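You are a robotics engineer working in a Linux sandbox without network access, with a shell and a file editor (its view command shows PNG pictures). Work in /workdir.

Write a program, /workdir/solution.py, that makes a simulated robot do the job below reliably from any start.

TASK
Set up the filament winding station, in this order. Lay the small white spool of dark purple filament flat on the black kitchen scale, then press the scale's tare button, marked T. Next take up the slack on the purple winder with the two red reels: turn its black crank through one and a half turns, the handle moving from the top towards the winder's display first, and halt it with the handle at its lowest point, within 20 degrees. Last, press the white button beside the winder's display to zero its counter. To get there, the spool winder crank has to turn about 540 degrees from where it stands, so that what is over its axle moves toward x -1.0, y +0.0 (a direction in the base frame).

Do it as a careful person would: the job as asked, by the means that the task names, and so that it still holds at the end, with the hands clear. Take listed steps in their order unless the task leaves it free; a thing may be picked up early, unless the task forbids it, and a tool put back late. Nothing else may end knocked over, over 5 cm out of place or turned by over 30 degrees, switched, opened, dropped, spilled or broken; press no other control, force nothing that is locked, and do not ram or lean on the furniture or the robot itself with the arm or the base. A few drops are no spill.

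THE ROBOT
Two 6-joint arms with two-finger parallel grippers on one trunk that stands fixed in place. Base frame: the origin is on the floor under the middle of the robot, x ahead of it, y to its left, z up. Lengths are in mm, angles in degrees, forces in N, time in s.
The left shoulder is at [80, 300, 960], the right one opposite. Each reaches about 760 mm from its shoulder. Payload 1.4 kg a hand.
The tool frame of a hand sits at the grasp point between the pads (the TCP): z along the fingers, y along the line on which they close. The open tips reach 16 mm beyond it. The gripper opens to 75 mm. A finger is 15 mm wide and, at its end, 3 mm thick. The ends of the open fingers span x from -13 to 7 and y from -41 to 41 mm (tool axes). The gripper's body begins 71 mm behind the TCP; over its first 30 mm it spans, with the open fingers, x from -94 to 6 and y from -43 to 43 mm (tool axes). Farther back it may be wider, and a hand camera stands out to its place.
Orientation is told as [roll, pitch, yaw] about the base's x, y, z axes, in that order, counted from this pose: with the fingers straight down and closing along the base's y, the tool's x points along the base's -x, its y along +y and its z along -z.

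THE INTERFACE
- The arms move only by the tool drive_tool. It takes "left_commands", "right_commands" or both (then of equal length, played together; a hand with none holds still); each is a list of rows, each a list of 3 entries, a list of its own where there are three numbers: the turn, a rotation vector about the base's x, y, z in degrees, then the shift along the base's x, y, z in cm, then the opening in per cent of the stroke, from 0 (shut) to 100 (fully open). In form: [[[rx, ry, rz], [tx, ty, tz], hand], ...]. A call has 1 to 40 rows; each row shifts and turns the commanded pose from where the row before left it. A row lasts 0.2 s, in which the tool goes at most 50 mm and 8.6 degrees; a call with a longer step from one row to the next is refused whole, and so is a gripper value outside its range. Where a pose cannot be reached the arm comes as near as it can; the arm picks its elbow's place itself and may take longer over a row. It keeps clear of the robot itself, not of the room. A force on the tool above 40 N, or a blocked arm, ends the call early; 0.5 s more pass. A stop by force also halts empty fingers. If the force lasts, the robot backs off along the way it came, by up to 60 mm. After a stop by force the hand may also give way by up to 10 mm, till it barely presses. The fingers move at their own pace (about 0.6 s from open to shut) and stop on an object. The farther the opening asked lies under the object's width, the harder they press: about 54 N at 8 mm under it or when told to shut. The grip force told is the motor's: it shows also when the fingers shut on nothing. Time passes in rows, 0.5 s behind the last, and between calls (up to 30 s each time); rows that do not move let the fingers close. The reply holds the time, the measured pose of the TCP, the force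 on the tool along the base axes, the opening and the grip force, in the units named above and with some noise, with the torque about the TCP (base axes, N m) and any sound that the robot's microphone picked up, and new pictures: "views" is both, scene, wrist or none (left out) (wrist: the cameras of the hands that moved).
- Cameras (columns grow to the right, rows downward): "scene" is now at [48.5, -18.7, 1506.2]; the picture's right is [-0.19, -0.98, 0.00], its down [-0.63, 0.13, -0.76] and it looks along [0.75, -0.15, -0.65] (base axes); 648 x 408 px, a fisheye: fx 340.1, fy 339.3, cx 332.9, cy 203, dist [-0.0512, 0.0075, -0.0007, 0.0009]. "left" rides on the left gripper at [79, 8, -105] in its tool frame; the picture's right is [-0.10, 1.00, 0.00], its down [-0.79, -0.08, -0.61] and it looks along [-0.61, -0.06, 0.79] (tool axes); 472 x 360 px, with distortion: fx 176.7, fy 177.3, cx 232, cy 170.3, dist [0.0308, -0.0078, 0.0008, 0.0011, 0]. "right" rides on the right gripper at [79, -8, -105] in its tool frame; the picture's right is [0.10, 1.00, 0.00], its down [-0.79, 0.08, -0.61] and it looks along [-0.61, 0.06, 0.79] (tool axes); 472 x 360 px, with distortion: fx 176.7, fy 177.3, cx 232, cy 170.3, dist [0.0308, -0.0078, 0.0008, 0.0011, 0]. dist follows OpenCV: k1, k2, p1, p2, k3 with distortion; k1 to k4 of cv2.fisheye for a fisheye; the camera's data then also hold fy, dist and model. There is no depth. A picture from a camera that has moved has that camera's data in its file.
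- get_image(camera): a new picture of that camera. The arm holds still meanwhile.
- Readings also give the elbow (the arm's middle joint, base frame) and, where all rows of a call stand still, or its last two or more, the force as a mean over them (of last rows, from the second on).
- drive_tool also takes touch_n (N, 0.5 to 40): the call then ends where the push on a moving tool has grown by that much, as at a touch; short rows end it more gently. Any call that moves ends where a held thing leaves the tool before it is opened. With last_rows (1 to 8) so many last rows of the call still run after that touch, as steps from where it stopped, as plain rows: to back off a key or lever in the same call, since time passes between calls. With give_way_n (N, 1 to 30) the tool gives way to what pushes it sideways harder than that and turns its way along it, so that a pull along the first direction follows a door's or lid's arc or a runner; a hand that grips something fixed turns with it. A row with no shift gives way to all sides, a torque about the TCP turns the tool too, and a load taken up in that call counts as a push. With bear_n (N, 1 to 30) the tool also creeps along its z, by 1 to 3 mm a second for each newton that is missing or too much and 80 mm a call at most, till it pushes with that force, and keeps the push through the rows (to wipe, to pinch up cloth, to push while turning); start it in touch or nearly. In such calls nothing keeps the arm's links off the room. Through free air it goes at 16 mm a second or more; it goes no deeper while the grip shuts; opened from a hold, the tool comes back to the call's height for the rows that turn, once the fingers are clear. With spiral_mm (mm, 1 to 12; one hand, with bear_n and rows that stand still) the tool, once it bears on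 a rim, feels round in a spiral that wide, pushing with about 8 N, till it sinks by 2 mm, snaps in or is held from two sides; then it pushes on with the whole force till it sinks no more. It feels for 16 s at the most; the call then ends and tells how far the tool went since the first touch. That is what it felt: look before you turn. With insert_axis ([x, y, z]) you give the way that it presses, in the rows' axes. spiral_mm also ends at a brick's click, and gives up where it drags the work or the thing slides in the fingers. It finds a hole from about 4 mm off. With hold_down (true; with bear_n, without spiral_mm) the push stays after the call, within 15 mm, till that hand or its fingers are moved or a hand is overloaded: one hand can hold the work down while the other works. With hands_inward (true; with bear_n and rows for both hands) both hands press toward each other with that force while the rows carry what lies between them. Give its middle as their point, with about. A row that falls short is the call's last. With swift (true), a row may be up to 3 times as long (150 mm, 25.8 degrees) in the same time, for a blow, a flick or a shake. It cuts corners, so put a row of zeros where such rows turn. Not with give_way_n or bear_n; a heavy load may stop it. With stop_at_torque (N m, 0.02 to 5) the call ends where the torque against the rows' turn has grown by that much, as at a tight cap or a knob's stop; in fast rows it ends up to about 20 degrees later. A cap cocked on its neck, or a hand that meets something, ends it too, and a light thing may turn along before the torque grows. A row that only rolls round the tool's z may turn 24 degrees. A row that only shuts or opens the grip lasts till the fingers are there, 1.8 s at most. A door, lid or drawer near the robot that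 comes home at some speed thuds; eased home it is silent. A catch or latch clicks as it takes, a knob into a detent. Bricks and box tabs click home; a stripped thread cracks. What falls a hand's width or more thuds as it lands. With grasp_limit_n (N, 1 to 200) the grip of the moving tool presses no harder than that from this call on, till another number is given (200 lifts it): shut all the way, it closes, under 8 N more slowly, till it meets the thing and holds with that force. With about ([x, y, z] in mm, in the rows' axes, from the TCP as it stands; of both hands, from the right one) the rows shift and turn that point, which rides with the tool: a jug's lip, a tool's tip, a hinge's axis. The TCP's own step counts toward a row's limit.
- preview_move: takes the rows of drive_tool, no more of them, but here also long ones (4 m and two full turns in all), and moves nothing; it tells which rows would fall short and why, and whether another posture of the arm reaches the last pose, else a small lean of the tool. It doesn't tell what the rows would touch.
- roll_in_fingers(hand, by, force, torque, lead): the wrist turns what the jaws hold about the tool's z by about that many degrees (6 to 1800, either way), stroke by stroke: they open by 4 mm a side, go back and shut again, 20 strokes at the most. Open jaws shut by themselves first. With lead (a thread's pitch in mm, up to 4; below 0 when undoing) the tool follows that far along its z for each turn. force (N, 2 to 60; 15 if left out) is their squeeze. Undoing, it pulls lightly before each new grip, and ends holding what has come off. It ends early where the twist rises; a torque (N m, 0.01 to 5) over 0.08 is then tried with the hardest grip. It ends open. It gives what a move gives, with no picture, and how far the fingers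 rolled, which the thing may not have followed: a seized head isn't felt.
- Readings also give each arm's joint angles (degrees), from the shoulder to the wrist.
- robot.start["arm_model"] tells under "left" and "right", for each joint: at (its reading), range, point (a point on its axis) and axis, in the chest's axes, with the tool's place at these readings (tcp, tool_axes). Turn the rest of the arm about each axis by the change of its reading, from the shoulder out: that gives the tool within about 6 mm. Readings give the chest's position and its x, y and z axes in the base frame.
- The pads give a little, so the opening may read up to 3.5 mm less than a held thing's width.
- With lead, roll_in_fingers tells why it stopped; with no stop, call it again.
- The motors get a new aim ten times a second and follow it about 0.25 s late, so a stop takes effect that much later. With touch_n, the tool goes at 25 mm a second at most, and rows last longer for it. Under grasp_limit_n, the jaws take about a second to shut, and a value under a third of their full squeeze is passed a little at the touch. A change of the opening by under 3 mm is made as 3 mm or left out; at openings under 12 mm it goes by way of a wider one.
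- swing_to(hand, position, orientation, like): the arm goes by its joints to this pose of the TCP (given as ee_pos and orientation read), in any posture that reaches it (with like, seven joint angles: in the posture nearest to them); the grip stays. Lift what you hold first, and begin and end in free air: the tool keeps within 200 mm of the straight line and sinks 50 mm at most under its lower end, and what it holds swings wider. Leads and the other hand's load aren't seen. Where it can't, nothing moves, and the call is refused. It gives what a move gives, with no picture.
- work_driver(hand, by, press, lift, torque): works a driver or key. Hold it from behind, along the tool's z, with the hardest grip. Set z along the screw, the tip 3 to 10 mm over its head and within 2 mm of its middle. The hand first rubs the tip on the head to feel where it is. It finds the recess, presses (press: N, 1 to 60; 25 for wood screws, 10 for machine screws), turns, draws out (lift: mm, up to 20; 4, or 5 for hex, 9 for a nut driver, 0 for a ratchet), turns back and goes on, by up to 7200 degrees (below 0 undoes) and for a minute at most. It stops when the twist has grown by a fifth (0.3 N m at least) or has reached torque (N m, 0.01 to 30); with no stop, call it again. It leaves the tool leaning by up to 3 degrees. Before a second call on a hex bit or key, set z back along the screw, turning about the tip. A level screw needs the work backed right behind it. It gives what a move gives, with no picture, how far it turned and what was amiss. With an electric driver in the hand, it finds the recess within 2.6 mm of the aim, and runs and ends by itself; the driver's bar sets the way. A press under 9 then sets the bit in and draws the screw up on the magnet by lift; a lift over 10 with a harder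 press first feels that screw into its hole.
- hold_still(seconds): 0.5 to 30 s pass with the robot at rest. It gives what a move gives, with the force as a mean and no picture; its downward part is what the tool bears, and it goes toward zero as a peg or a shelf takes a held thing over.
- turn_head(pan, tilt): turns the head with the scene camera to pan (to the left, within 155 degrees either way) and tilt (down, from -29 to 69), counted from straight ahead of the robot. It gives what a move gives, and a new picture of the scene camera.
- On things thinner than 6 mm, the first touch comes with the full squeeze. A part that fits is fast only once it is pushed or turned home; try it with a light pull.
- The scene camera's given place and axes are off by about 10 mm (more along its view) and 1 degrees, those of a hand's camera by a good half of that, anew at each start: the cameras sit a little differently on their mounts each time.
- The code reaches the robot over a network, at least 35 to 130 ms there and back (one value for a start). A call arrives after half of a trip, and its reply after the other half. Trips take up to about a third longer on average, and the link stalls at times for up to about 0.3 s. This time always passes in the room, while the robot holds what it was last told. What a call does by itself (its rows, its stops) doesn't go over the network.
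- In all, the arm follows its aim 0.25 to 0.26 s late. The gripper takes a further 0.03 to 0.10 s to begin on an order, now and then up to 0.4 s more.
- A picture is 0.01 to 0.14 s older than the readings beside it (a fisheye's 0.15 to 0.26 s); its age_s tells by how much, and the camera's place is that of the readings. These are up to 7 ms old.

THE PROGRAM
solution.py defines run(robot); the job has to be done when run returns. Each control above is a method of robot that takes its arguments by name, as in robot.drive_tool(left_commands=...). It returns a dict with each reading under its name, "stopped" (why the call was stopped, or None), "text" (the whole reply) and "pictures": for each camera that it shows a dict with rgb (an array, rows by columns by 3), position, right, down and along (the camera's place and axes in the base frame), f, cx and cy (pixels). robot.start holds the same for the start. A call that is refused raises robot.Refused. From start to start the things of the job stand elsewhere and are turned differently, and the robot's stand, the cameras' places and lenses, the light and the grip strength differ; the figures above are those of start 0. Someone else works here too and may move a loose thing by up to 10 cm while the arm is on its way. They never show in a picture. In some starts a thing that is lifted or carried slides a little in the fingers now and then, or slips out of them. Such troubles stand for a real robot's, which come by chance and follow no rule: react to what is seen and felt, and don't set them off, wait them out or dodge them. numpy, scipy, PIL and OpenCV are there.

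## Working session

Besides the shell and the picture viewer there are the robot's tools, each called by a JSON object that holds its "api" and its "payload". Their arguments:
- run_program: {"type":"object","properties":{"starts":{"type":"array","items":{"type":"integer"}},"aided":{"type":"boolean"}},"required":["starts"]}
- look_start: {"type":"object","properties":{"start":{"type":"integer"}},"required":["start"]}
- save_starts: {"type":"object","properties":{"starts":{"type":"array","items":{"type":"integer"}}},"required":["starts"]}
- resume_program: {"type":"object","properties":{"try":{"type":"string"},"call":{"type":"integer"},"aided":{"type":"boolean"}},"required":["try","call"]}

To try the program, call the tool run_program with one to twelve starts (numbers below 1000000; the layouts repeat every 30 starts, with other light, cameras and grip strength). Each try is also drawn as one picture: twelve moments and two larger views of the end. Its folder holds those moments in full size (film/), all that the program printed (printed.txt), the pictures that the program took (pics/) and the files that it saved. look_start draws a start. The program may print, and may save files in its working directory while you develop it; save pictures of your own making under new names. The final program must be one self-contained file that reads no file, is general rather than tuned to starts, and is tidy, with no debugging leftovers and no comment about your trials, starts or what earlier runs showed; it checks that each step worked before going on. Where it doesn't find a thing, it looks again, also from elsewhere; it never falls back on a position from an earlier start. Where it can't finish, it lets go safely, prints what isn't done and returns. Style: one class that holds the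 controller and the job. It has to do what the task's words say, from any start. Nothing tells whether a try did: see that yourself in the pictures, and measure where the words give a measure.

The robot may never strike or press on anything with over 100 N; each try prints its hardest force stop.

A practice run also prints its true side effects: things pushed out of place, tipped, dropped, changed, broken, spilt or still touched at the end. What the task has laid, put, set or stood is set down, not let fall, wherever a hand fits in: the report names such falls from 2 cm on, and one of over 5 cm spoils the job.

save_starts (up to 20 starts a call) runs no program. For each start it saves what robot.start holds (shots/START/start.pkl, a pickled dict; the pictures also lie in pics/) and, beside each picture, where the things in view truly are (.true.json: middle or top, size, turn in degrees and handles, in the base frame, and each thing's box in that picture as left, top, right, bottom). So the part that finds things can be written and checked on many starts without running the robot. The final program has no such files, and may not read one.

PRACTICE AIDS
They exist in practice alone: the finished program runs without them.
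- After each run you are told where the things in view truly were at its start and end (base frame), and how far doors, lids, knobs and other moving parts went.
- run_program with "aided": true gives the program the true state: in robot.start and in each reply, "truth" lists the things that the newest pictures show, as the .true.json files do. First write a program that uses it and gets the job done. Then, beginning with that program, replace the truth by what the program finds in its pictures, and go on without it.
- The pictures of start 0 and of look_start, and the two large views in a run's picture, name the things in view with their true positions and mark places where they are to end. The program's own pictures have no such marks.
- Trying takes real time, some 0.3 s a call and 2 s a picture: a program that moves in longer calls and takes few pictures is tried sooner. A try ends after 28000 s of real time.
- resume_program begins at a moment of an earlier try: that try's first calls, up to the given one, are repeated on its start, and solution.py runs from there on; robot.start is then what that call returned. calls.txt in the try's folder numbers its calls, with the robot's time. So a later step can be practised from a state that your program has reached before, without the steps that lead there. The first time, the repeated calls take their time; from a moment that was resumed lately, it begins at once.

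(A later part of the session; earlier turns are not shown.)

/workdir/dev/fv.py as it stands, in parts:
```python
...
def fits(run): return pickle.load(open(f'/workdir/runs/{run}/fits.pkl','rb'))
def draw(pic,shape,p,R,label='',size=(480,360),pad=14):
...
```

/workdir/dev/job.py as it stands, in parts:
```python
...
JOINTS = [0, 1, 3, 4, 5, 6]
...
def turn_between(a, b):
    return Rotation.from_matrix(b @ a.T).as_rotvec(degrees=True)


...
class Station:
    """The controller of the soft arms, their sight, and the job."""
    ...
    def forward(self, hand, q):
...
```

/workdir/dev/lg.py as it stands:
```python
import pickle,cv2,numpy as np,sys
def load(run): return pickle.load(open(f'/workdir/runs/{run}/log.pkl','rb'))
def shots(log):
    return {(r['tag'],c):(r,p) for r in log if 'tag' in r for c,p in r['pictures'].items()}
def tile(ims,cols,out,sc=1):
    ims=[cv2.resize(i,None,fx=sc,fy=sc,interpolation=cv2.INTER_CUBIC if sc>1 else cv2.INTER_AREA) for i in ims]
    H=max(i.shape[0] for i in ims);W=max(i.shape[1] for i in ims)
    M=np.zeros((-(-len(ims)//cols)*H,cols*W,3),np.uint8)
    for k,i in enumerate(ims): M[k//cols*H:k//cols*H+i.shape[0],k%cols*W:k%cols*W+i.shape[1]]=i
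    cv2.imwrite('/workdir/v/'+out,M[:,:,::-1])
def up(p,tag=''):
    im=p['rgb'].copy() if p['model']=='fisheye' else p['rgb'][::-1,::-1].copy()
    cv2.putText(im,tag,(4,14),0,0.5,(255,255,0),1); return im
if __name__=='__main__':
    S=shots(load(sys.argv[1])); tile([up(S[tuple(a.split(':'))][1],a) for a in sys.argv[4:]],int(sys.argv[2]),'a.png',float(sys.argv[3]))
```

```bash
cd /workdir; sed -n 280,305p dev/job.py; cat dev/reach5.py; cat dev/see.py; cat runs/011_start36/printed.txt | head -60
```

```text
        for _ in range(60):
            at, frame, jacobian = self.forward(hand, q)
            miss = weights * np.r_[p - at, np.radians(turn_between(frame, self.skew[hand] @ R))]
            if norm(miss) < 0.03:
                break
            jacobian = jacobian * weights[:, None]
            step = np.degrees(np.linalg.solve(jacobian.T @ jacobian + 25 * np.eye(6), jacobian.T @ miss))
            q = np.clip(q + step * min(1, 15 / np.abs(step).max()), *self.arm[hand]['range'].T)
        return q, norm(miss)

    def joints(self, hand):
        return self.inverse(hand, *self.pose(hand), np.array(self.now[hand + '_joint angles'])[JOINTS])[0]

    def least_tilt(self, hand, p, least, elbow):
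        """The least forward tilt at which the hand reaches p with the elbow still bent."""
        q = np.array([0.0, 40, 60, 40, 90, 0])
        for tilt in range(least, 85):
            q, miss = self.inverse(hand, p, pointing(tilt), q)
            if miss < 1 and q[2] > elbow and q[3] < 84:
                return tilt
        raise RuntimeError(f'{p.round()} is out of reach')

    def drive(self, hand, postures, rest=0):
        """Commands these joint angles in turn; False if the arm was stopped."""
        (p0, R0), rows = self.aim[hand], []
        for q in postures:
import sys; sys.path.insert(0,'/workdir/dev')
from ctl import *
import json,glob
class Rb: start=pickle.load(open('/workdir/shots/0/start.pkl','rb'))
import io,contextlib
with contextlib.redirect_stdout(io.StringIO()): x=C(Rb)
print(x.model['left']['range'])
def need(p,head,elbow=29):
    q=np.array([0,40,60,40,90,0.])
    for tilt in range(10,85):
        q,miss=x.inverse('left',p,ori(head,tilt),q)
        if miss<1 and q[2]>elbow and q[3]<84: return tilt
    return 99
rows=[]
for s in range(30):
    t=json.load(open(glob.glob(f'/workdir/shots/{s}/pics/*scene.true.json')[0]))
    t=t if isinstance(t,list) else t.get('things',t)
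    T={a['name']:a for a in t}
    c=np.array(T['part-used spool']['centre']); pan=np.array(T['kitchen scale pan']['top'])
    out=[]
    for h in (-20,-10,0,10):
        g=c+rot('z',h)@[0,47,12]
        out.append((need(g,h),need(g+[0,0,38],h)))
    rows.append((np.hypot(c[0]-80,c[1]+47-300),s,c[:2],pan[:2],pan[1]-85-c[1]-70,out,need(pan+[0,47,33+40],0),need(pan+[0,47,33+20],0)))
for r in sorted(rows,key=lambda r:r[0]): print('%.0f'%r[0],*r[1:])
import cv2, numpy as np
from scipy.spatial.transform import Rotation
from scipy.stats import qmc
from vis import project, ray
RED, GREEN, BLUE = np.eye(3)
GREY = np.ones(3)/3
def slab(x, y, z, corner=0):
    a = np.radians(np.add.outer([0, 90, 180, 270], [0, 22.5, 45, 67.5, 90]))
    cx = np.array([x[1]-corner, x[0]+corner, x[0]+corner, x[1]-corner])[:, None]+corner*np.cos(a)
    cy = np.array([y[1]-corner, y[1]-corner, y[0]+corner, y[0]+corner])[:, None]+corner*np.sin(a)
    return np.array([(u, v, w) for u, v in zip(cx.ravel(), cy.ravel()) for w in z], float)
def disc(radius, z, x=0, y=0):
    a = np.linspace(0, 2*np.pi, 48, endpoint=False)
    return np.array([(x+radius*np.cos(t), y+radius*np.sin(t), w) for t in a for w in z])
def silhouette(pic, parts, p, R, count=160, ids=False):
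    hulls=[]
    for points, tone in parts:
        d = points @ R.T + p - pic['position']
        flat = np.c_[d @ pic['right'], d @ pic['down']]/np.maximum(d @ pic['along'], 10)[:, None]
        idx=cv2.convexHull(flat.astype(np.float32), returnPoints=False)[:, 0]
        hulls.append((idx, project(pic, points[idx] @ R.T + p).astype(np.float32)))
    step=max(2.,sum(cv2.arcLength(uv,True) for (_,uv),(_,tone) in zip(hulls,parts) if tone is not None)/count)
    ends, tones, who = [], [], []
    for k,((idx, uv),(points,tone)) in enumerate(zip(hulls,parts)):
        if tone is None: continue
        side=np.linalg.norm(np.roll(uv,-1,0)-uv,axis=1); run=np.r_[0,np.cumsum(side)]
        for s in np.arange(step/2,run[-1],step):
            i=np.searchsorted(run,s,'right')-1; t=(s-run[i])/side[i]; j=(i+1)%len(idx)
            at=uv[i]+t*(uv[j]-uv[i])
            if all(cv2.pointPolygonTest(h,at.tolist(),True)<-1.5 for _,h in hulls[:k]):
                a,b=points[idx[i]],points[idx[j]]; m=a+t*(b-a)
                ends.append([m,m+(b-a)/np.linalg.norm(b-a)]); tones.append(tone); who.append((k,idx[i],idx[j],t))
    return (np.array(ends), np.array(tones))+((who,) if ids else ())
def place(x,p,R):
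    return p+x[...,:3], R@Rotation.from_rotvec(x[...,3:],degrees=True).as_matrix()
def edges(pic,ends,x,p,R):
    pp,RR=place(x,p,R)
    uv=project(pic,ends.reshape(-1,3)@RR.transpose(0,2,1)+pp[:,None]).reshape(len(x),-1,2,2)
    t=uv[:,:,1]-uv[:,:,0]; n=np.stack([-t[...,1],t[...,0]],-1)/(np.linalg.norm(t,axis=-1,keepdims=True)+1e-9)
    return uv[:,:,0],n
def contrast(img,uv,n,tones,gap):
    a,b=(cv2.remap(img,(uv+s*gap*n).astype(np.float32),None,cv2.INTER_LINEAR,borderValue=(np.nan,)*3) for s in (1,-1))
    return ((a-b)/(a+b+20)*tones).sum(-1)
def smooth(pic,sigma):
    img=cv2.GaussianBlur(pic['rgb'].astype(np.float32),(0,0),sigma)
    if 'hidden' in pic: img[pic['hidden']]=np.nan
    return img
def offsets(img,uv,n,tones,reach):
    ts=np.arange(-reach-.5,reach+.6,.5)
    c=np.nan_to_num(contrast(img,uv+ts[:,None,None]*n,n,tones,1.0))
    peak=(c[1:-1]>=c[:-2])&(c[1:-1]>c[2:])
    merit=peak*np.tanh(c[1:-1]/.12)*np.exp(-(ts[1:-1,None]/reach)**2)
    k=merit.argmax(0)+1; i=np.arange(len(k)); lo,mid,hi=c[k-1,i],c[k,i],c[k+1,i]
    off=ts[k]+np.clip(.25*(hi-lo)/(2*mid-lo-hi+1e-9),-.25,.25)
    return off,np.where(merit.max(0)>0,np.tanh(mid/.08),0)**2
def refine(pic,img,parts,x,p,R,spread,reaches=(8,8,6,6,4,4,3,3,2,2)):
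    for k,reach in enumerate(reaches):
        if k%4==0: ends,tones=silhouette(pic,parts,*place(x,p,R))
        uv,n=edges(pic,ends,x+np.vstack([np.zeros(6),.1*np.eye(6)]),p,R)
        J=((uv[1:]-uv[0])*n[0]).sum(-1).T/.1
        off,w=offsets(img,uv[0],n[0],tones,reach); dx=np.zeros(6)
        for _ in range(3):
            W=w/(1+((off-J@dx)/(reach/4))**2)/(reach/1.5)**2
            dx=np.linalg.solve(J.T*W@J+np.diag(4/spread**2),J.T*W@off-4*x/spread**2)
        x=x+dx
    seen=np.isfinite(contrast(img,uv[0],n[0],tones,2)[:,0] if 0 else contrast(img,uv[:1],n[:1],tones,2)[0])
    return x,(w*np.exp(-(off-J@dx)**2/2)).sum()/max(seen.sum(),.6*len(seen))
def match(pic,parts,p,R,spread,tries=4096,best=6,blur=2.5):
    spread=np.array(spread,float); p=np.array(p,float)
    ends,tones=silhouette(pic,parts,p,R,90)
    xs=(2*qmc.Sobol(6,seed=0).random(tries)-1)*spread
    uv,n=edges(pic,ends,xs,p,R)
    score=np.nansum(np.tanh(contrast(smooth(pic,blur),uv,n,tones,1.3*blur)/.12),1)
    img=smooth(pic,.6); fits=[]
    for _ in range(best):
        k=score.argmax(); score[np.linalg.norm(uv-uv[k],axis=-1).mean(1)<5]=-1e9
        fits.append(refine(pic,img,parts,xs[k],p,R,spread))
    x,q=max(fits,key=lambda f:f[1]); match.fits=fits
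    return (*place(x,p,R),q)
def draw(pic,parts,p,R,sc=2,pad=25):
    ends,tones=silhouette(pic,parts,p,R); uv,n=edges(pic,ends,np.zeros((1,6)),p,R); uv=uv[0]
    off,w=offsets(smooth(pic,.6),uv,n[0],tones,2)
    im=cv2.resize(pic['rgb'],None,fx=sc,fy=sc,interpolation=cv2.INTER_CUBIC)
    for (u,v),o,ww in zip(uv,off,w): cv2.circle(im,(int((u+.5)*sc*16-8),int((v+.5)*sc*16-8)),20,(0,255,0) if abs(o)<1 and ww>.4 else (255,0,0),-1,cv2.LINE_AA,4)
    lo=np.maximum(0,(uv.min(0)-pad)*sc).astype(int); hi=((uv.max(0)+pad)*sc).astype(int)
    im=im[lo[1]:hi[1],lo[0]:hi[0]]
    return im if pic['model']=='fisheye' else im[::-1,::-1]
  1 lay_spool/survey/park/move [366.5 301.  977.1] err [-0.4  0.5  2.1] [-0.   0.2  0.1] F [-1.8, -0.5, -3.9] gap 75.0 elbow 84.2
  2 lay_spool/survey/park/move [321.2 501.  985. ] err [1.2 1.  0. ] [ 0.2 -0.6  0.2] F [-5.1, -5.1, -3.3] gap 75.0 elbow 82.8
  3 lay_spool/survey/park/move [ 370.5 -297.2  974.3] err [ 0.5  0.1 -0.7] [0.1 0.1 0. ] F [0.0, -0.7, -1.3] gap 75.0 elbow 84.7
  4 lay_spool/survey/park/move [ 320.7 -497.8  985.3] err [0.7 2.2 0.3] [ 0.   0.2 -0.1] F [-6.3, 5.2, -4.2] gap 75.0 elbow 82.5
  5   FIT SPOOL lay_spool/survey q=0.78 [641.9  26.8 901.9] d [-8.1 26.8 -0.1] r [ 0.  0. -0.]
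  6   FIT SCALE lay_spool/view_scale/survey q=0.56 [622.2 262.4 877.9] d [-27.8 262.4  -0.1] r [-0.   0.   0.8]
  7 lay_spool/view_scale/move [486.1 225.2 980.2] err [-1.1 -2.2 -2.7] [ 0.2  0.1 -0.1] F [-6.9, 1.8, -3.3] gap 75.0 elbow 86.3
  8   FIT tips lay_spool/view_scale q=0.55 [ 4.8 -2.5 -3.1] d [ 4.8 -2.5 -3.1] r [-0.  0.  0.]
  8   FIT SCALE lay_spool/view_scale q=0.90 [633.6 250.4 859.3] d [ 11.4 -12.  -18.7] r [ 1.4  4.4 -3.2]
  9 lay_spool/grip_spool/move [526.2  65.8 976.4] err [ -5.7   4.  -10.5] [1.2 2.5 0. ] F [-1.5, 1.3, 0.3] gap 75.0 elbow 17.1
 10   FIT tips lay_spool/grip_spool q=0.55 [ 4.9 -2.5 -3. ] d [ 4.9 -2.5 -3. ] r [-0.  0.  0.]
 10   FIT SPOOL lay_spool/grip_spool q=0.72 [642.9  38.3 863.8] d [  1.   11.5 -38.1] r [2.6 2.6 0. ]
 11 lay_spool/grip_spool/move [633.2  87.7 899.4] err [ 0.3  2.4 -0.4] [ 0.1  0.6 -0.3] F [-4.5, 1.9, -1.3] gap 75.0 elbow 26.6
 12   FIT tips lay_spool/grip_spool q=0.53 [ 4.9 -2.6 -3. ] d [ 4.9 -2.6 -3. ] r [-0.  0.  0.]
 12   FIT SPOOL lay_spool/grip_spool q=0.21 [647.4  42.3 863. ] d [ 4.5  4.  -0.8] r [ 1.1 -1.5 -0.1]
 13 lay_spool/release_spool/move [610.3  94.2 913.8] err [-17.9   6.5 -25.6] [1.4 4.3 0.5] F [-4.8, 2.7, 2.1] gap 75.0 elbow 20.7
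 14 lay_spool/release_spool/move [575.3  86.4 991.6] err [ 2.1 -1.3  7.2] [-0.9 -2.1 -0.3] F [-6.6, 4.0, -3.1] gap 75.0 elbow 47.8
 15 lay_spool/survey/park/move [424.   87.4 994. ] err [-6.  1. -6.] [ 0.6  0.8 -0.3] F [-2.7, 2.4, -3.9] gap 75.0 elbow 75.0
 16 lay_spool/survey/park/move [320.9 502.8 984.7] err [ 0.9  2.8 -0.3] [0.1 0.1 0.2] F [-7.5, -5.5, -3.5] gap 75.0 elbow 78.8
 17   FIT SPOOL lay_spool/survey q=0.76 [640.2  26.8 901.9] d [-9.8 26.8 -0.1] r [ 0.  0. -0.]
 18 lay_spool/grip_spool/move [528.7  64.7 988.7] err [-1.5  2.9  1.8] [ 0.4  0.7 -0.1] F [-1.7, 1.3, 0.3] gap 75.0 elbow 16.5
 19   FIT tips lay_spool/grip_spool q=0.54 [ 4.9 -2.6 -3. ] d [ 4.9 -2.6 -3. ] r [-0.  0.  0.]
 19   FIT SPOOL lay_spool/grip_spool q=0.73 [642.2  39.4 861.6] d [  2.   12.6 -40.3] r [2.8 2.8 0. ]
 20 lay_spool/grip_spool/move [634.7  84.8 906. ] err [ 2.5 -1.6  8.4] [-0.7 -1.3 -0. ] F [8.7, -3.8, 0.7] gap 75.0 elbow 25.3
 21   FIT tips lay_spool/grip_spool q=0.53 [ 4.9 -2.6 -2.9] d [ 4.9 -2.6 -2.9] r [-0.  0.  0.]
 21   FIT SPOOL lay_spool/grip_spool q=0.20 [651.4  40.2 859. ] d [ 9.2  0.7 -2.7] r [ 1.8  1.2 -0. ]
   TRUTH part-used spool [658.0, 16.0, 881.0] -> [651.0, 20.0, 881.0] -119.0 0
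 22 lay_spool/release_spool/move [603.5  94.1 902.4] err [-26.2   9.3 -43.6] [2.7 7.6 0.7] F [3.7, -1.3, 2.1] gap 75.0 elbow 17.8
 23 lay_spool/release_spool/move [572.7  82.7 998. ] err [-2.  -2.1  7. ] [-0.5 -1.1 -0.3] F [-0.9, 1.2, -0.8] gap 75.0 elbow 45.5
 24 lay_spool/survey/park/move [425.1  85.9 995.3] err [-4.9  3.2 -4.7] [ 1.1  1.8 -0.5] F [1.9, -1.6, -0.7] gap 75.0 elbow 72.3
 25 lay_spool/survey/park/move [321.2 503.2 987.9] err [1.2 3.2 2.9] [0.1 0.5 0.2] F [-7.1, -5.9, -3.7] gap 75.0 elbow 77.4
 26   FIT SPOOL lay_spool/survey q=0.76 [631.4  31.4 901.9] d [-18.6  31.4  -0.1] r [ 0.  0. -0.]
 27 lay_spool/grip_spool/move [520.7  68.  990.4] err [-0.7  1.6  3.5] [-0.2  0.5 -0.2] F [-5.8, 3.7, -2.2] gap 75.0 elbow 34.0
 28   FIT tips lay_spool/grip_spool q=0.53 [ 4.9 -2.6 -2.9] d [ 4.9 -2.6 -2.9] r [-0.  0.  0.]
 28   FIT SPOOL lay_spool/grip_spool q=0.72 [646.4  35.8 887.3] d [ 15.    4.4 -14.7] r [1.8 0.5 0. ]
 29 lay_spool/grip_spool/move [636.5  82.6 922.1] err [ 0.1 -0.2 -1.2] [-0.  -0.3  0.2] F [7.7, -3.9, -0.2] gap 75.0 elbow 24.8
 30   FIT tips lay_spool/grip_spool q=0.53 [ 4.9 -2.6 -3. ] d [ 4.9 -2.6 -3. ] r [-0.  0.  0.]
 30   FIT SPOOL lay_spool/grip_spool q=0.70 [644.4  34.6 865.8] d [ -2.   -1.2 -21.5] r [0.5 2.4 0.1]
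 31 lay_spool/grip_spool/move [634.   81.2 911.3] err [-0.4 -0.4  9.5] [-0.5 -0.7 -0.2] F [-12.5, 5.1, -1.6] gap 75.0 elbow 31.0
 32   FIT tips lay_spool/grip_spool q=0.52 [ 4.9 -2.6 -2.9] d [ 4.9 -2.6 -2.9] r [-0.  0.  0.]
 32   FIT SPOOL lay_spool/grip_spool q=0.26 [653.   33.9 861.1] d [ 8.6 -0.7 -4.6] r [ 0.9 -1.  -0.1]
 33 lay_spool/release_spool/move [612.6  88.2 932.6] err [-16.4   7.  -18.7] [1.5 4.2 0.1] F [-1.3, 1.9, -0.6] gap 75.0 elbow 17.4
 34 lay_spool/release_spool/move [ 579.9   80.9 1011.5] err [ 5.9 -0.3 15.2] [-1.2 -2.8 -0. ] F [0.8, 1.2, 0.5] gap 75.0 elbow 45.5
 35 lay_spool/survey/park/move [427.   81.7 991.9] err [-3.   0.8 -8.1] [ 1.   1.7 -0.3] F [5.1, -2.4, 1.1] gap 75.0 elbow 71.9
 36 lay_spool/survey/park/move [319.5 502.2 987. ] err [-0.5  2.2  2. ] [0.3 0.4 0.2] F [-7.0, -4.7, -4.2] gap 75.0 elbow 78.7
 37   FIT SPOOL lay_spool/survey q=0.76 [631.5  31.3 901.9] d [-18.5  31.3  -0.1] r [ 0.  0. -0.]
 38 lay_spool/grip_spool/move [519.7  65.2 987.6] err [-1.8 -1.1  0.7] [-0.2 -0.2 -0.1] F [-5.0, 3.8, -2.2] gap 75.0 elbow 38.0
 39   FIT tips lay_spool/grip_spool q=0.52 [ 4.9 -2.6 -2.9] d [ 4.9 -2.6 -2.9] r [-0.  0.  0.]
 39   FIT SPOOL lay_spool/grip_spool q=0.73 [652.5  32.8 898.4] d [21.   1.6 -3.6] r [ 1.1 -0.9 -0. ]
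 40 lay_spool/grip_spool/move [640.7  79.6 921.8] err [ -1.8  -0.2 -12.6] [ 0.6  1.3 -0.1] F [1.9, -0.8, 0.0] gap 75.0 elbow 26.0
 41   FIT tips lay_spool/grip_spool q=0.52 [ 4.9 -2.6 -2.9] d [ 4.9 -2.6 -2.9] r [-0.  0.  0.]
 41   FIT SPOOL lay_spool/grip_spool q=0.23 [648.5  29.8 902.3] d [-4.1 -3.1  3.9] r [0.  3.  0.1]
 42 lay_spool/release_spool/move [602.9  94.4 915.3] err [-32.8  14.8 -46.5] [3.4 9.  0.3] F [-7.5, 3.2, -0.1] gap 74.9 elbow 25.3
 43 lay_spool/release_spool/move [ 586.2   78.  1018.6] err [ 5.5 -1.6 11.8] [-0.9 -1.7 -0. ] F [-5.7, 2.7, -4.3] gap 75.0 elbow 38.4
 44 lay_spool/survey/park/move [424.6  79.4 996.1] err [-5.4  1.4 -3.9] [ 0.3  1.1 -0.2] F [3.5, -1.9, 1.0] gap 75.0 elbow 72.3
 45 lay_spool/survey/park/move [322.4 505.6 988.2] err [2.4 5.6 3.2] [ 0.5  0.  -0.2] F [-5.6, -4.4, -2.8] gap 75.0 elbow 77.5
 46   FIT SPOOL lay_spool/survey q=0.76 [631.4  31.4 902. ] d [-18.6  31.4  -0. ] r [ 0.  0. -0.]
 47 lay_spool/grip_spool/move [519.9  62.6 992.2] err [-1.5 -3.8  5.2] [ 0.1 -0.1 -0. ] F [-1.0, 1.5, -0.8] gap 75.0 elbow 33.0
 48   FIT tips lay_spool/grip_spool q=0.52 [ 4.9 -2.5 -2.9] d [ 4.9 -2.5 -2.9] r [-0.  0.  0.]
 48   FIT SPOOL lay_spool/grip_spool q=0.73 [647.2  36.3 887.3] d [ 15.8   4.8 -14.6] r [ 1.5  0.4 -0. ]
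```

View /workdir/start0/pics/000_scene.png

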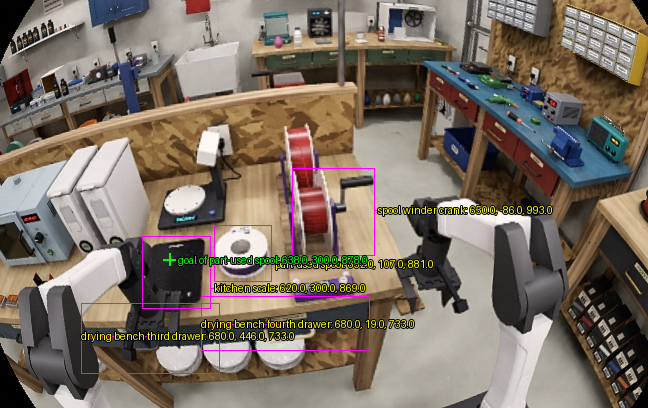

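```bash
cd /workdir; sed -n 305,345p dev/job.py; python dev/reach5.py; python - <<'E'
import pickle
s=pickle.load(open('/workdir/shots/0/start.pkl','rb'))
print(s['arm_model']['left'])
print(s['text'])
E
```

```text
        for q in postures:
            p, R, _ = self.forward(hand, np.clip(q, *self.arm[hand]['range'].T))
            turn, shift = turn_between(R0, R), p - p0
            n = int(max(norm(shift) / 48, norm(turn) / 8.3)) + 1
            rows += [[(turn / n).tolist(), (shift / n / 10).tolist(), self.opening[hand]]] * n
            p0, R0 = p, R
        rows += [[[0, 0, 0], [0, 0, 0], self.opening[hand]]] * rest
        for i in range(0, len(rows), 40):
            self.now = self.robot.drive_tool(**{hand + '_commands': rows[i:i + 40]})
            if self.now['stopped'] or 'out of reach' in self.now['text']:
                self.aim[hand] = self.reading(hand)
                return not self.now['stopped']
        self.aim[hand] = p0, R0
        return True

    def follow(self, hand, poses, pushes=None):
        """Leads the soft joints by their friction, their sag and what they bear or push.

        Without pushes the hand is taken to be in free air, and the sag is learnt.
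        """
        q = start = self.joints(hand)
        way, postures = self.way[hand], []
        for i, (p, R) in enumerate(poses):
            last, q = q, self.inverse(hand, p, R, q)[0]
            way = np.clip(way + (q - last) / 0.1, -1, 1)
            force = self.load[hand] * UP + (0 if pushes is None else pushes[i])
            flex = np.degrees(force @ self.forward(hand, q)[2][:3] / 1000 / STIFFNESS)
            postures.append(q + FRICTION * way + flex + self.sag[hand])
        free = self.drive(hand, postures)
        got = self.joints(hand)
        self.way[hand] = np.where(np.abs(got - start) > 0.12, way, self.way[hand])
        if free and pushes is None:
            self.sag[hand] = np.clip(self.sag[hand] + 0.5 * np.clip(q - got, -1, 1), -3, 3)
        return free

    def line(self, hand, p, R, step):
        p0, R0 = self.pose(hand)
        turn = turn_between(R0, R)
        n = int(max(1, norm(p - p0) / step, norm(turn) / 6)) + 1
        return [(p0 + (p - p0) * s, spin(turn * s) @ R0) for s in np.arange(1, n + 1) / n]

[[-148.  173.]
 [ -88.  118.]
 [   2.  175.]
 [ -88.   88.]
 [   2.  178.]
 [-118.  118.]]
488 7 [533.  72.] [638. 250.] 23.0 [(16, 20), (14, 18), (13, 16), (11, 15)] 34 32
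493 10 [549. 100.] [638. 300.] 45.0 [(17, 21), (16, 19), (14, 18), (12, 16)] 34 32
515 21 [555.  53.] [638. 250.] 42.0 [(22, 26), (21, 24), (19, 23), (18, 22)] 34 32
515 29 [555.  53.] [638. 250.] 42.0 [(22, 26), (21, 24), (19, 23), (18, 22)] 34 32
517 3 [562.  67.] [638. 300.] 78.0 [(23, 26), (21, 24), (20, 23), (18, 22)] 34 32
519 2 [548.  28.] [638. 250.] 67.0 [(23, 26), (22, 25), (20, 24), (19, 24)] 34 32
522 23 [581. 106.] [688. 300.] 39.0 [(24, 27), (22, 26), (21, 24), (20, 23)] 45 43
524 16 [555.  32.] [638. 250.] 63.0 [(24, 27), (23, 26), (21, 25), (21, 25)] 34 32
529 19 [555.  20.] [638. 250.] 75.0 [(25, 28), (24, 27), (23, 26), (22, 26)] 34 32
538 5 [584.  64.] [638. 250.] 31.0 [(27, 31), (26, 29), (25, 28), (24, 28)] 34 32
552 14 [590.  43.] [638. 250.] 52.0 [(30, 33), (29, 32), (28, 31), (28, 32)] 34 32
568 4 [624.  91.] [688. 300.] 54.0 [(34, 37), (32, 35), (31, 34), (31, 34)] 45 43
569 25 [622.  81.] [688. 300.] 64.0 [(34, 37), (33, 36), (32, 35), (31, 35)] 45 43
579 26 [609.  17.] [638. 250.] 78.0 [(36, 39), (35, 38), (35, 38), (35, 39)] 34 32
580 9 [617.  33.] [638. 250.] 62.0 [(37, 40), (35, 38), (35, 38), (35, 39)] 34 32
581 15 [632.  73.] [638. 250.] 22.0 [(37, 40), (35, 38), (34, 38), (34, 38)] 34 32
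589 13 [620.  19.] [638. 250.] 76.0 [(39, 42), (37, 40), (37, 40), (38, 41)] 34 32
590 0 [652. 107.] [638. 300.] 38.0 [(39, 42), (37, 40), (36, 39), (36, 39)] 34 32
601 11 [647.  53.] [638. 250.] 42.0 [(42, 45), (40, 43), (39, 43), (40, 43)] 34 32
611 8 [656.  50.] [638. 250.] 45.0 [(44, 47), (42, 45), (42, 45), (42, 46)] 34 32
612 28 [658.  53.] [638. 250.] 42.0 [(44, 47), (43, 45), (42, 45), (43, 46)] 34 32
618 22 [658.  35.] [638. 250.] 60.0 [(45, 48), (44, 47), (44, 47), (45, 48)] 34 32
624 12 [670.  49.] [638. 250.] 46.0 [(47, 50), (46, 48), (45, 48), (46, 49)] 34 32
625 6 [658.  16.] [638. 250.] 79.0 [(47, 50), (46, 49), (46, 49), (47, 50)] 34 32
625 17 [659.  17.] [638. 250.] 78.0 [(47, 50), (46, 49), (46, 49), (47, 50)] 34 32
629 24 [653.  -6.] [638. 200.] 51.0 [(48, 51), (47, 50), (47, 50), (49, 52)] 34 32
637 18 [673.  20.] [638. 250.] 75.0 [(50, 53), (49, 52), (49, 52), (50, 53)] 34 32
637 20 [679.  35.] [638. 250.] 60.0 [(50, 53), (49, 52), (49, 51), (50, 53)] 34 32
644 27 [659. -29.] [638. 200.] 74.0 [(52, 55), (51, 54), (52, 55), (54, 57)] 34 32
652 1 [677.  -9.] [638. 200.] 54.0 [(54, 57), (53, 56), (53, 56), (56, 58)] 34 32
{'at': [-0.24, 26.74, 0.0, 93.18, 60.15, 90.46, -0.26], 'range': [[-148.0, 173.0], [-88.0, 118.0], [0.0, 0.0], [2.0, 175.0], [-88.0, 88.0], [2.0, 178.0], [-118.0, 118.0]], 'point': [[60.0, 300.0, -40.9], [80.0, 300.1, 0.0], [80.0, 300.1, 0.0], [198.8, 300.6, 235.8], [441.0, 301.6, 165.6], [480.5, 301.8, 91.5], [440.9, 301.9, 56.3]], 'axis': [[0.0, 0.0, -1.0], [-0.0043, 1.0, 0.0], [0.0, 0.0, 0.0], [-0.0043, 1.0, 0.0], [-0.0043, 1.0, 0.0], [1.0, 0.0043, -0.0012], [0.0012, -0.008, 1.0]], 'slides': [False, False, False, False, False, False, False], 'tcp': [396.8, 303.0, -74.7], 'tool_axes': [[-1.0, 0.0002, 0.0012], [0.0002, 1.0, 0.0081], [-0.0012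, 0.008, -1.0]]}
clock: 0.0
left_ee_pos: [396.7, 303.1, 885.6]
left_orientation: [0.5, 0.1, 0.0]
left_wrist_force: [-0.6, -0.6, -0.4]
left_ft_torque: [0.03, 0.04, -0.03]
left_finger_gap: 75.0
left_grasp_force: 0.1
left_joint angles: [-0.2, 26.7, 0.0, 93.2, 60.1, 90.5, -0.3]
left_elbow: [199.0, 300.8, 1196.1]
right_ee_pos: [397.1, -299.6, 884.5]
right_orientation: [-0.3, -0.1, 0.5]
right_wrist_force: [0.5, -1.0, 0.3]
right_ft_torque: [-0.02, 0.02, -0.01]
right_finger_gap: 75.0
right_grasp_force: 0.0
right_joint angles: [0.2, 26.7, 0.0, 93.4, 59.8, 90.3, -0.3]
right_elbow: [199.0, -298.8, 1196.1]
chest position: [-0.1, 0.0, 960.0]
chest axes: [[1.0, 0.0, 0.0], [0.0, 1.0, 0.0], [0.0, 0.0, 1.0]]
head pan, tilt: [-11.2, 40.2]
```

```bash
cd /workdir; cat runs/011_start41/printed.txt | cut -c1-175 | head -48
```

```text
  1 lay_spool/survey/park/move [369.  299.2 975.9] err [0.7 0.3 0.9] [0. 0. 0.] F [-0.1, -1.2, -1.7] gap 74.9 elbow 84.0
  2 lay_spool/survey/park/move [320.3 499.9 984.3] err [ 0.3 -0.1 -0.7] [-0.2 -0.2  0.5] F [-1.9, -2.2, -1.7] gap 74.9 elbow 82.8
  3 lay_spool/survey/park/move [ 369.9 -299.7  976. ] err [-0.6  0.2  1. ] [-0.   0.4  0. ] F [0.8, -0.3, -1.2] gap 74.9 elbow 84.2
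  4 lay_spool/survey/park/move [ 320.6 -501.   984.5] err [ 0.6 -1.  -0.5] [-0.  -0.2 -0.2] F [-5.7, 4.9, -3.2] gap 74.9 elbow 82.6
  5   FIT SPOOL lay_spool/survey q=0.77 [629.3  58.8 901.9] d [-20.7  58.8  -0.1] r [ 0. -0.  0.]
  6   FIT SCALE lay_spool/view_scale/survey q=0.58 [631.9 255.5 877.9] d [-18.1 255.5  -0.1] r [-0.   0.  -0.6]
  7 lay_spool/view_scale/move [497.1 220.4 983.3] err [ 0.2 -0.1  0.4] [ 0.1 -0.2 -0.1] F [-7.1, 2.2, -2.7] gap 74.9 elbow 82.4
  8   FIT tips lay_spool/view_scale q=0.60 [3.3 3.8 1.4] d [3.3 3.8 1.4] r [ 0. -0. -0.]
  8   FIT SCALE lay_spool/view_scale q=0.90 [638.5 253.9 866.4] d [  6.5  -1.7 -11.5] r [ 2.8  2.6 -0.9]
  9 lay_spool/grip_spool/move [517.4  94.3 988. ] err [-1.9  0.5  1.1] [ 0.1  0.1 -0.2] F [-9.0, 5.7, -4.4] gap 74.9 elbow 50.7
 10   FIT tips lay_spool/grip_spool q=0.59 [3.4 3.8 1.2] d [3.4 3.8 1.2] r [ 0. -0. -0.]
 10   FIT SPOOL lay_spool/grip_spool q=0.79 [651.6  56.9 900.1] d [22.3 -1.9 -1.8] r [ 0.2 -1.7  0. ]
 11 lay_spool/grip_spool/move [630.3 109.3 911.2] err [-11.3   5.4 -24.9] [1.9 4.2 0.2] F [1.1, -1.6, 1.5] gap 74.9 elbow 19.8
 12   FIT tips lay_spool/grip_spool q=0.62 [3.3 3.8 1.3] d [3.3 3.8 1.3] r [-0. -0.  0.]
 12   FIT SPOOL lay_spool/grip_spool q=0.26 [636.1  64.5 900.9] d [-15.6   7.5   0.8] r [1.6 3.2 0.1]
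 13 lay_spool/release_spool/move [608.4 115.5 915.4] err [-16.9   6.2 -35.8] [1.4 4.4 0.7] F [-1.8, 1.4, 8.9] gap 74.9 elbow 15.6
   TRUTH part-used spool [645.0, 54.0, 881.0] -> [640.0, 56.0, 881.0] 90.0 0
 14 lay_spool/release_spool/move [571.5 109.4 997.6] err [1.2 0.1 1.4] [-0.2 -0.5 -0.4] F [-2.0, 0.8, -1.7] gap 74.9 elbow 40.9
 15 lay_spool/survey/park/move [426.7 111.3 990.2] err [-3.3  1.9 -9.8] [ 1.   1.9 -0.2] F [4.3, -3.1, -0.3] gap 74.9 elbow 78.9
 16 lay_spool/survey/park/move [322.  501.8 987.8] err [2.  1.8 2.8] [ 0.5 -0.2 -0.2] F [-3.9, -4.1, -2.7] gap 74.9 elbow 81.2
 17   FIT SPOOL lay_spool/survey q=0.80 [624.5  60.9 901.9] d [-25.5  60.9  -0.1] r [ 0. -0.  0.]
 18 lay_spool/grip_spool/move [513.8  95.4 989.2] err [-0.7 -0.5  2.3] [-0.2 -0.1 -0.2] F [-10.5, 6.4, -4.0] gap 74.9 elbow 53.4
 19   FIT tips lay_spool/grip_spool q=0.61 [3.4 3.8 1.2] d [3.4 3.8 1.2] r [-0. -0.  0.]
 19   FIT SPOOL lay_spool/grip_spool q=0.80 [644.6  59.5 899.9] d [20.1 -1.4 -2. ] r [ 0.3 -1.4  0. ]
 20 lay_spool/grip_spool/move [618.1 115.2 898.1] err [-16.5   8.7 -37.8] [ 2.5  6.3 -0.3] F [-3.5, 2.3, 0.8] gap 74.9 elbow 18.4
 21   FIT tips lay_spool/grip_spool q=0.61 [3.4 3.8 1.3] d [3.4 3.8 1.3] r [-0. -0.  0.]
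 21   FIT SPOOL lay_spool/grip_spool q=0.22 [628.7  68.7 896.4] d [-15.8   9.2  -3.5] r [1.  1.6 0. ]
   TRUTH part-used spool [640.0, 56.0, 881.0] -> [630.0, 60.0, 881.0] 91.0 0
 22 lay_spool/release_spool/move [601.6 118.2 911.8] err [-11.5   3.  -26.3] [0.3 2.4 1.3] F [0.0, 0.6, 10.5] gap 74.9 elbow 15.0
   TRUTH part-used spool [630.0, 60.0, 881.0] -> [622.0, 62.0, 881.0] 93.0 0
 23 lay_spool/release_spool/move [561.  114.1 986.9] err [ 2.9 -1.1  3.8] [-0.4 -1.1 -0.1] F [0.0, -0.2, -1.7] gap 74.9 elbow 41.8
 24 lay_spool/survey/park/move [427.5 115.3 992.9] err [-2.5  1.2 -7.1] [ 0.6  1.5 -0.7] F [4.3, -1.8, -0.1] gap 74.9 elbow 79.7
 25 lay_spool/survey/park/move [322.6 502.9 988.2] err [2.6 2.9 3.2] [ 0.3 -0.1 -0.1] F [-4.6, -3.7, -4.0] gap 74.9 elbow 80.4
 26   FIT SPOOL lay_spool/survey q=0.79 [607.3  67.6 901.9] d [-42.7  67.6  -0.1] r [ 0. -0.  0.]
 27 lay_spool/grip_spool/move [497.4 100.8 991.4] err [ 0.1 -1.8  4.5] [-0.2 -0.3 -0.2] F [-6.3, 4.4, -3.1] gap 74.9 elbow 61.6
 28   FIT tips lay_spool/grip_spool q=0.60 [3.4 3.8 1.3] d [3.4 3.8 1.3] r [-0. -0.  0.]
 28   FIT SPOOL lay_spool/grip_spool q=0.78 [624.9  65.9 900.7] d [17.6 -1.6 -1.3] r [ 0.3 -1.6  0. ]
 29 lay_spool/grip_spool/move [612.9 112.5 934.1] err [-2.  -0.4 -2.6] [0.2 0.8 0.1] F [-4.2, 0.4, -0.6] gap 74.9 elbow 27.6
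 30   FIT tips lay_spool/grip_spool q=0.61 [3.4 3.8 1.3] d [3.4 3.8 1.3] r [-0. -0.  0.]
 30   FIT SPOOL lay_spool/grip_spool q=0.32 [613.6  72.8 914.7] d [-11.3   6.9  14. ] r [0.5 0.8 0. ]
   TRUTH part-used spool [622.0, 62.0, 881.0] -> [618.0, 63.0, 881.0] 93.0 0
 31 lay_spool/release_spool/move [577.1 124.  917.9] err [-30.8  11.5 -56.2] [3.5 9.6 0. ] F [2.3, -1.0, 5.7] gap 74.9 elbow 22.9
 32 lay_spool/release_spool/move [ 553.7  113.8 1014.7] err [ 0.8  1.3 -4.4] [ 0.6  0.4 -0.3] F [4.7, -1.9, 0.5] gap 74.9 elbow 38.0
 33 lay_spool/survey/park/move [429.5 113.5 997.8] err [-0.5 -0.3 -2.2] [-0.   0.  -0.4] F [2.9, -0.6, 0.1] gap 74.9 elbow 80.0
 34 lay_spool/survey/park/move [321.5 501.7 988.8] err [1.5 1.7 3.8] [ 0.5 -0.   0.1] F [-1.7, -1.7, -2.9] gap 74.9 elbow 81.0
 35   FIT SPOOL lay_spool/survey q=0.78 [603.5  69.  901.9] d [-46.5  69.   -0.1] r [ 0. -0.  0.]
 36 lay_spool/grip_spool/move [494.3 104.3 991.4] err [0.8 0.3 4.5] [-0.3 -0.3 -0.1] F [-3.5, 2.5, -1.6] gap 74.9 elbow 63.9
 37   FIT tips lay_spool/grip_spool q=0.60 [3.4 3.8 1.3] d [3.4 3.8 1.3] r [-0. -0.  0.]
```

```bash
cd /workdir; cat > dev/e1.py <<'E'
import sys,pickle,glob; sys.path.insert(0,'/workdir/dev')
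from job import *; from lg import load
np.set_printoptions(precision=1,suppress=True,linewidth=200)
class Rb: pass
rows=[]
for d in sorted(glob.glob('/workdir/runs/011_*')):
    run=d.split('/')[-1]; log=load(run); F=pickle.load(open(d+'/fits.pkl','rb'))
    rb=Rb(); rb.start=log[0]; S=Station(rb)
    for f in F:
        if f['name']!='SPOOL' or f['tcp'] is None or f['out'][2]<0.55 or 'held' in f['where']: continue
        r=log[f['call']]; q=np.array(r['left_joint angles']); T=f['T']['part-used spool']
        true=np.array(T['centre'])+[0,0,21]
        fk=S.forward('left',q[JOINTS])[0]-r['left_ee_pos']
        rows.append((q[3],run[-2:],f['call'],f['out'][0]-true,turn_between(np.eye(3),f['out'][1])[:2],fk,f['out'][2],np.array(r['left_ee_pos']),r['left_orientation'][1],np.array(r['left_wrist_force'])))
for r in sorted(rows,key=lambda r:r[0]):
    if r[0]<62: print(*[('%.2f'%x if isinstance(x,float) else x) for x in r])
E
python dev/e1.py
```

```text
Traceback (most recent call last):
  File "/workdir/dev/e1.py", line 11, in <module>
    r=log[f['call']]; q=np.array(r['left_joint angles']); T=f['T']['part-used spool']
                                 ~^^^^^^^^^^^^^^^^^^^^^
KeyError: 'left_joint angles'
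```

```bash
cd /workdir; python - <<'E'
import sys; sys.path.insert(0,'dev')
from lg import load
log=load('011_start41')
for i in (7,8,9,10): print(i,log[i]['call'][0],list(log[i].keys()))
print(log[8]['text'])
print({k:v for k,v in log[8]['pictures']['left'].items() if k!='rgb'})
E
sed -i "s/r=log\[f\['call'\]\]; q=/r=log[f['call']]; r=r if 'left_joint angles' in r else log[f['call']-1]; q=/" dev/e1.py; python dev/e1.py
```

```text
7 drive_tool ['stopped', 'text', 'clock', 'left_ee_pos', 'left_orientation', 'left_wrist_force', 'left_ft_torque', 'left_finger_gap', 'left_grasp_force', 'left_joint angles', 'left_elbow', 'right_ee_pos', 'right_orientation', 'right_wrist_force', 'right_ft_torque', 'right_finger_gap', 'right_grasp_force', 'right_joint angles', 'right_elbow', "left joints allow a turn about the tool's z of", 'chest position', 'chest axes', 'head pan, tilt', 'truth', 'pictures', 'call', 'where', 'T', 'goal']
8 get_image ['stopped', 'text', 'taken', 'truth', 'pictures', 'call', 'where', 'T']
9 drive_tool ['stopped', 'text', 'clock', 'left_ee_pos', 'left_orientation', 'left_wrist_force', 'left_ft_torque', 'left_finger_gap', 'left_grasp_force', 'left_joint angles', 'left_elbow', 'right_ee_pos', 'right_orientation', 'right_wrist_force', 'right_ft_torque', 'right_finger_gap', 'right_grasp_force', 'right_joint angles', 'right_elbow', "left joints allow a turn about the tool's z of", 'chest position', 'chest axes', 'head pan, tilt', 'truth', 'pictures', 'call', 'where', 'T', 'goal']
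10 get_image ['stopped', 'text', 'taken', 'truth', 'pictures', 'call', 'where', 'T']
taken
{'position': array([ 376.1,  228.3, 1034.4]), 'right': array([0.0858, 0.9951, 0.0494]), 'down': array([ 0.371 , -0.0779,  0.9253]), 'along': array([ 0.9247, -0.061 , -0.3758]), 'f': 176.7, 'cx': 232.0, 'cy': 170.3, 'fy': 177.3, 'dist': array([ 0.0308, -0.0078,  0.0008,  0.0011,  0.    ]), 'model': 'radial', 'age_s': 0.027}
16.50 36 19 [-15.8  23.4 -40.4] [2.8 2.8] [0.  0.4 0.3] 0.73 [528.7  64.7 988.7] -26.90 [-1.7  1.3  0.3]
17.10 36 10 [-15.1  22.3 -38.2] [2.6 2.6] [-0.  -0.4 -0.4] 0.72 [526.2  65.8 976.4] -25.10 [-1.5  1.3  0.3]
18.90 36 50 [ -7.   14.1 -38.9] [2.1 3. ] [-0.2  0.4 -1. ] 0.71 [630.1  86.1 912.3] -37.10 [-4.2  0.2  0. ]
19.50 38 12 [ 1.1 -2.7  9.3] [-0.5 -0.8] [-0.2 -0.5  0.3] 0.74 [639.4  97.3 922.9] -39.50 [-6.5  2.2 -0.2]
19.90 54 16 [ 4.1 -7.8 11. ] [-0.6 -0.5] [ 0.1 -0.   0.4] 0.74 [638.3  37.7 921.2] -44.60 [ 1.4 -0.4  1.6]
20.50 54 12 [10.1 -6.5 29.1] [-1.4 -2.7] [ 0.1 -0.3  0.2] 0.78 [647.   35.9 949.2] -48.40 [-7.   4.2 -0.6]
21.20 54 14 [ 3.4 -6.8 10.2] [-0.5 -0.5] [-0.  -0.3 -0.1] 0.77 [641.   40.6 924.2] -45.50 [ 7.5 -4.1 -0.8]
21.80 42 10 [-14.   16.3 -45.3] [2.6 4. ] [ 0.1  0.6 -0.2] 0.73 [530.9 106.4 919.3] -16.00 [ 8.4 -3.   0. ]
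24.80 36 30 [ -4.6  13.6 -36.2] [2.2 2.9] [0.  0.3 0.3] 0.70 [636.5  82.6 922.1] -39.90 [ 7.7 -3.9 -0.2]
32.80 41 39 [ -1.9   8.3 -15.1] [0.8 0.9] [ 0.2 -0.7  0.5] 0.82 [611.7 114.4 933.9] -34.80 [10.9 -4.3  3.2]
33.00 36 48 [ -1.8  15.3 -14.7] [1.5 0.4] [ 0.1 -0.4 -0.4] 0.73 [519.9  62.6 992.2] -27.70 [-1.   1.5 -0.8]
34.00 36 28 [ -2.6  14.8 -14.7] [1.8 0.5] [-0.1 -0.  -0.4] 0.72 [520.7  68.  990.4] -27.10 [-5.8  3.7 -2.2]
34.30 36 59 [ -1.7  14.4 -14.4] [1.8 0.4] [-0.2 -0.3 -0.1] 0.71 [521.9  67.5 989.2] -27.40 [-7.   3.4 -3.4]
36.80 54 10 [ 1.6 -3.4  5.8] [-0.8 -0.5] [0.3 0.1 0.1] 0.78 [543.7  40.5 981.3] -33.50 [-5.3  3.5 -3.5]
38.00 36 39 [ 3.5 11.8 -3.6] [ 1.1 -0.9] [ 0.6  0.5 -0.4] 0.73 [519.7  65.2 987.6] -27.80 [-5.   3.8 -2.2]
42.60 38 10 [ 0.6 -3.9  7.7] [-0.9 -1.1] [ 0.2  0.2 -0.2] 0.77 [552.5  89.8 987.8] -33.00 [-10.5   5.9  -5.1]
43.00 39 12 [0.9 5.5 0.5] [-0.3  0. ] [-0.1 -0.1 -0.1] 0.79 [604.8  86.1 937.4] -36.50 [-10.6   4.2  -3.3]
50.70 41 10 [ 4.6  3.9 -1.9] [ 0.2 -1.7] [ 0.2 -0.   0.3] 0.79 [517.4  94.3 988. ] -29.20 [-9.   5.7 -4.4]
53.40 41 19 [ 4.6  3.5 -2.1] [ 0.3 -1.4] [0.1 0.1 0. ] 0.80 [513.8  95.4 989.2] -29.40 [-10.5   6.4  -4. ]
61.60 41 28 [ 2.9  3.9 -1.3] [ 0.3 -1.6] [ 0.2 -0.1 -0.4] 0.78 [497.4 100.8 991.4] -29.60 [-6.3  4.4 -3.1]
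```

```bash
cd /workdir; python - <<'E'
import sys; sys.path.insert(0,'dev')
from fv import *
import json
F=fits('011_start40')
for f in F: print(f['call'],f['name'],f['where'],'%.2f'%f['out'][2])
for k,t in F[-1]['T'].items(): print(t)
G=[f for f in F if f['name'] in('crank','COUNTER')]
ims=[draw(f['pic'],f['shape'],*f['out'][:2],f"{f['call']} {f['where'].split('/')[-1]} {f['out'][2]:.2f}",size=(640,480),pad=30) for f in G[1:7]]
tile(ims,3,'a.png')
E
```

```text
5 SPOOL lay_spool/survey 0.72
6 SCALE lay_spool/view_scale/survey 0.53
7 SCALE lay_spool/view_scale/survey 0.57
9 SCALE lay_spool/view_scale 0.88
11 SPOOL lay_spool/grip_spool 0.71
13 SPOOL lay_spool/grip_spool 0.71
18 SPOOL lay_spool/held_spool 0.84
20 SPOOL lay_spool/held_spool 0.84
22 SPOOL lay_spool/held_spool 0.83
29 LOADED_SCALE lay_spool/view_scale 0.78
29 SPOOL lay_spool 0.82
32 LOADED_SCALE tare/press 0.84
41 LOADED_SCALE tare/view_scale 0.83
44 COUNTER wind/survey 0.53
45 COUNTER wind/survey 0.57
47 crank wind/view_crank 0.53
47 handle wind/view_crank 0.57
50 crank wind/turn_crank 0.32
114 crank wind/view_crank 0.52
114 handle wind/view_crank 0.60
116 COUNTER zero/view_counter 0.72
119 COUNTER zero/press 0.74
127 COUNTER zero/view_counter 0.73
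{'name': 'part-used spool', 'centre': [648.0, 297.0, 899.0], 'size': [140.0, 140.0, 42.0], 'yaw': -158.0, 'tilt': 0, 'foot_top_z': [878.0, 920.0]}
{'name': 'kitchen scale pan', 'top': [638.0, 300.0, 878.0], 'size': [146.0, 140.0], 'yaw': -90.0}
{'name': 'kitchen scale tare button', 'centre': [534.0, 245.0, 879.0], 'handles': [[534.0, 245.0, 881.0]], 'moves': 'slides', 'axis': [0.0, 0.0, -1.0], 'now': -0.0, 'shut_open': [0.0, 2.0]}
{'name': 'spool winder crank', 'centre': [650.0, -86.0, 987.0], 'handles': [[647.0, -195.0, 920.0]], 'moves': 'turns', 'axis': [0.0, -1.0, 0.0], 'pivot': [650.0, -150.0, 990.0], 'now': 537.8, 'shut_open': [0.0, 360.0]}
{'name': 'spool winder zero button', 'centre': [502.0, -125.0, 900.0], 'handles': [[502.0, -125.0, 904.0]], 'moves': 'slides', 'axis': [0.0, 0.0, -1.0], 'now': -0.0, 'shut_open': [0.0, 3.0]}
{'name': 'kitchen scale', 'centre': [620.0, 300.0, 869.0], 'size': [170.0, 220.0, 18.0], 'yaw': -90.0, 'tilt': 0, 'foot_top_z': [860.0, 878.0]}
{'name': 'drying bench third drawer', 'centre': [680.0, 446.0, 733.0], 'handles': [[458.0, 446.0, 745.0]], 'moves': 'slides', 'axis': [-1.0, 0.0, 0.0], 'now': 0.0, 'shut_open': [0.0, 330.0]}
{'name': 'drying bench fourth drawer', 'centre': [680.0, 19.0, 733.0], 'handles': [[458.0, 19.0, 745.0]], 'moves': 'slides', 'axis': [-1.0, 0.0, 0.0], 'now': 0.0, 'shut_open': [0.0, 330.0]}
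{'name': 'load bracket', 'centre': [615.0, 800.0, 882.0], 'size': [50.0, 30.0, 45.0], 'yaw': -90.0, 'tilt': 0, 'foot_top_z': [860.0, 905.0]}
{'name': 'dark gel tin', 'centre': [540.0, 840.0, 870.0], 'size': [72.0, 44.0, 20.0], 'yaw': -86.0, 'tilt': 0, 'foot_top_z': [860.0, 880.0]}
{'name': 'model turret', 'centre': [550.0, 630.0, 883.0], 'size': [34.0, 32.0, 46.0], 'yaw': 0.0, 'tilt': 0, 'foot_top_z': [860.0, 906.0]}
{'name': 'printed knob', 'centre': [650.0, 630.0, 874.0], 'size': [44.0, 42.0, 28.0], 'yaw': 0.0, 'tilt': 0, 'foot_top_z': [860.0, 888.0]}
{'name': 'right spare dry box', 'centre': [820.0, 480.0, 986.0], 'size': [94.0, 236.0, 252.0], 'yaw': -90.0, 'tilt': 0, 'foot_top_z': [860.0, 1112.0]}
{'name': 'turntable scanner', 'centre': [885.0, 263.0, 977.0], 'size': [235.0, 190.0, 235.0], 'yaw': -90.0, 'tilt': 0, 'foot_top_z': [860.0, 1095.0]}
{'name': 'turntable scanner table', 'centre': [895.0, 295.0, 897.0], 'moves': 'turns', 'axis': [0.0, 0.0, 1.0], 'pivot': [895.0, 295.0, 900.0], 'now': -0.0, 'shut_open': [0.0, 360.0]}
{'name': 'right spare dry box lid', 'centre': [819.0, 480.0, 1122.0], 'handles': [[694.0, 480.0, 1126.0]], 'moves': 'turns', 'axis': [0.0, 1.0, 0.0], 'pivot': [938.0, 480.0, 1132.0], 'now': -0.0, 'shut_open': [0.0, 115.0]}
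{'name': 'turntable scanner start button', 'centre': [812.0, 195.0, 895.0], 'handles': [[812.0, 195.0, 899.0]], 'moves': 'slides', 'axis': [0.0, 0.0, -1.0], 'now': -0.0, 'shut_open': [0.0, 3.0]}
{'name': 'spool winder feed reel', 'centre': [890.0, -80.0, 990.0], 'moves': 'turns', 'axis': [0.0, -1.0, 0.0], 'pivot': [890.0, -80.0, 990.0], 'now': 338.8, 'shut_open': [0.0, 360.0]}
{'name': 'left spare dry box', 'centre': [820.0, 600.0, 986.0], 'size': [94.0, 236.0, 252.0], 'yaw': -90.0, 'tilt': 0, 'foot_top_z': [860.0, 1112.0]}
{'name': 'left spare dry box lid', 'centre': [819.0, 600.0, 1122.0], 'handles': [[694.0, 600.0, 1126.0]], 'moves': 'turns', 'axis': [0.0, 1.0, 0.0], 'pivot': [938.0, 600.0, 1132.0], 'now': -0.0, 'shut_open': [0.0, 115.0]}
```

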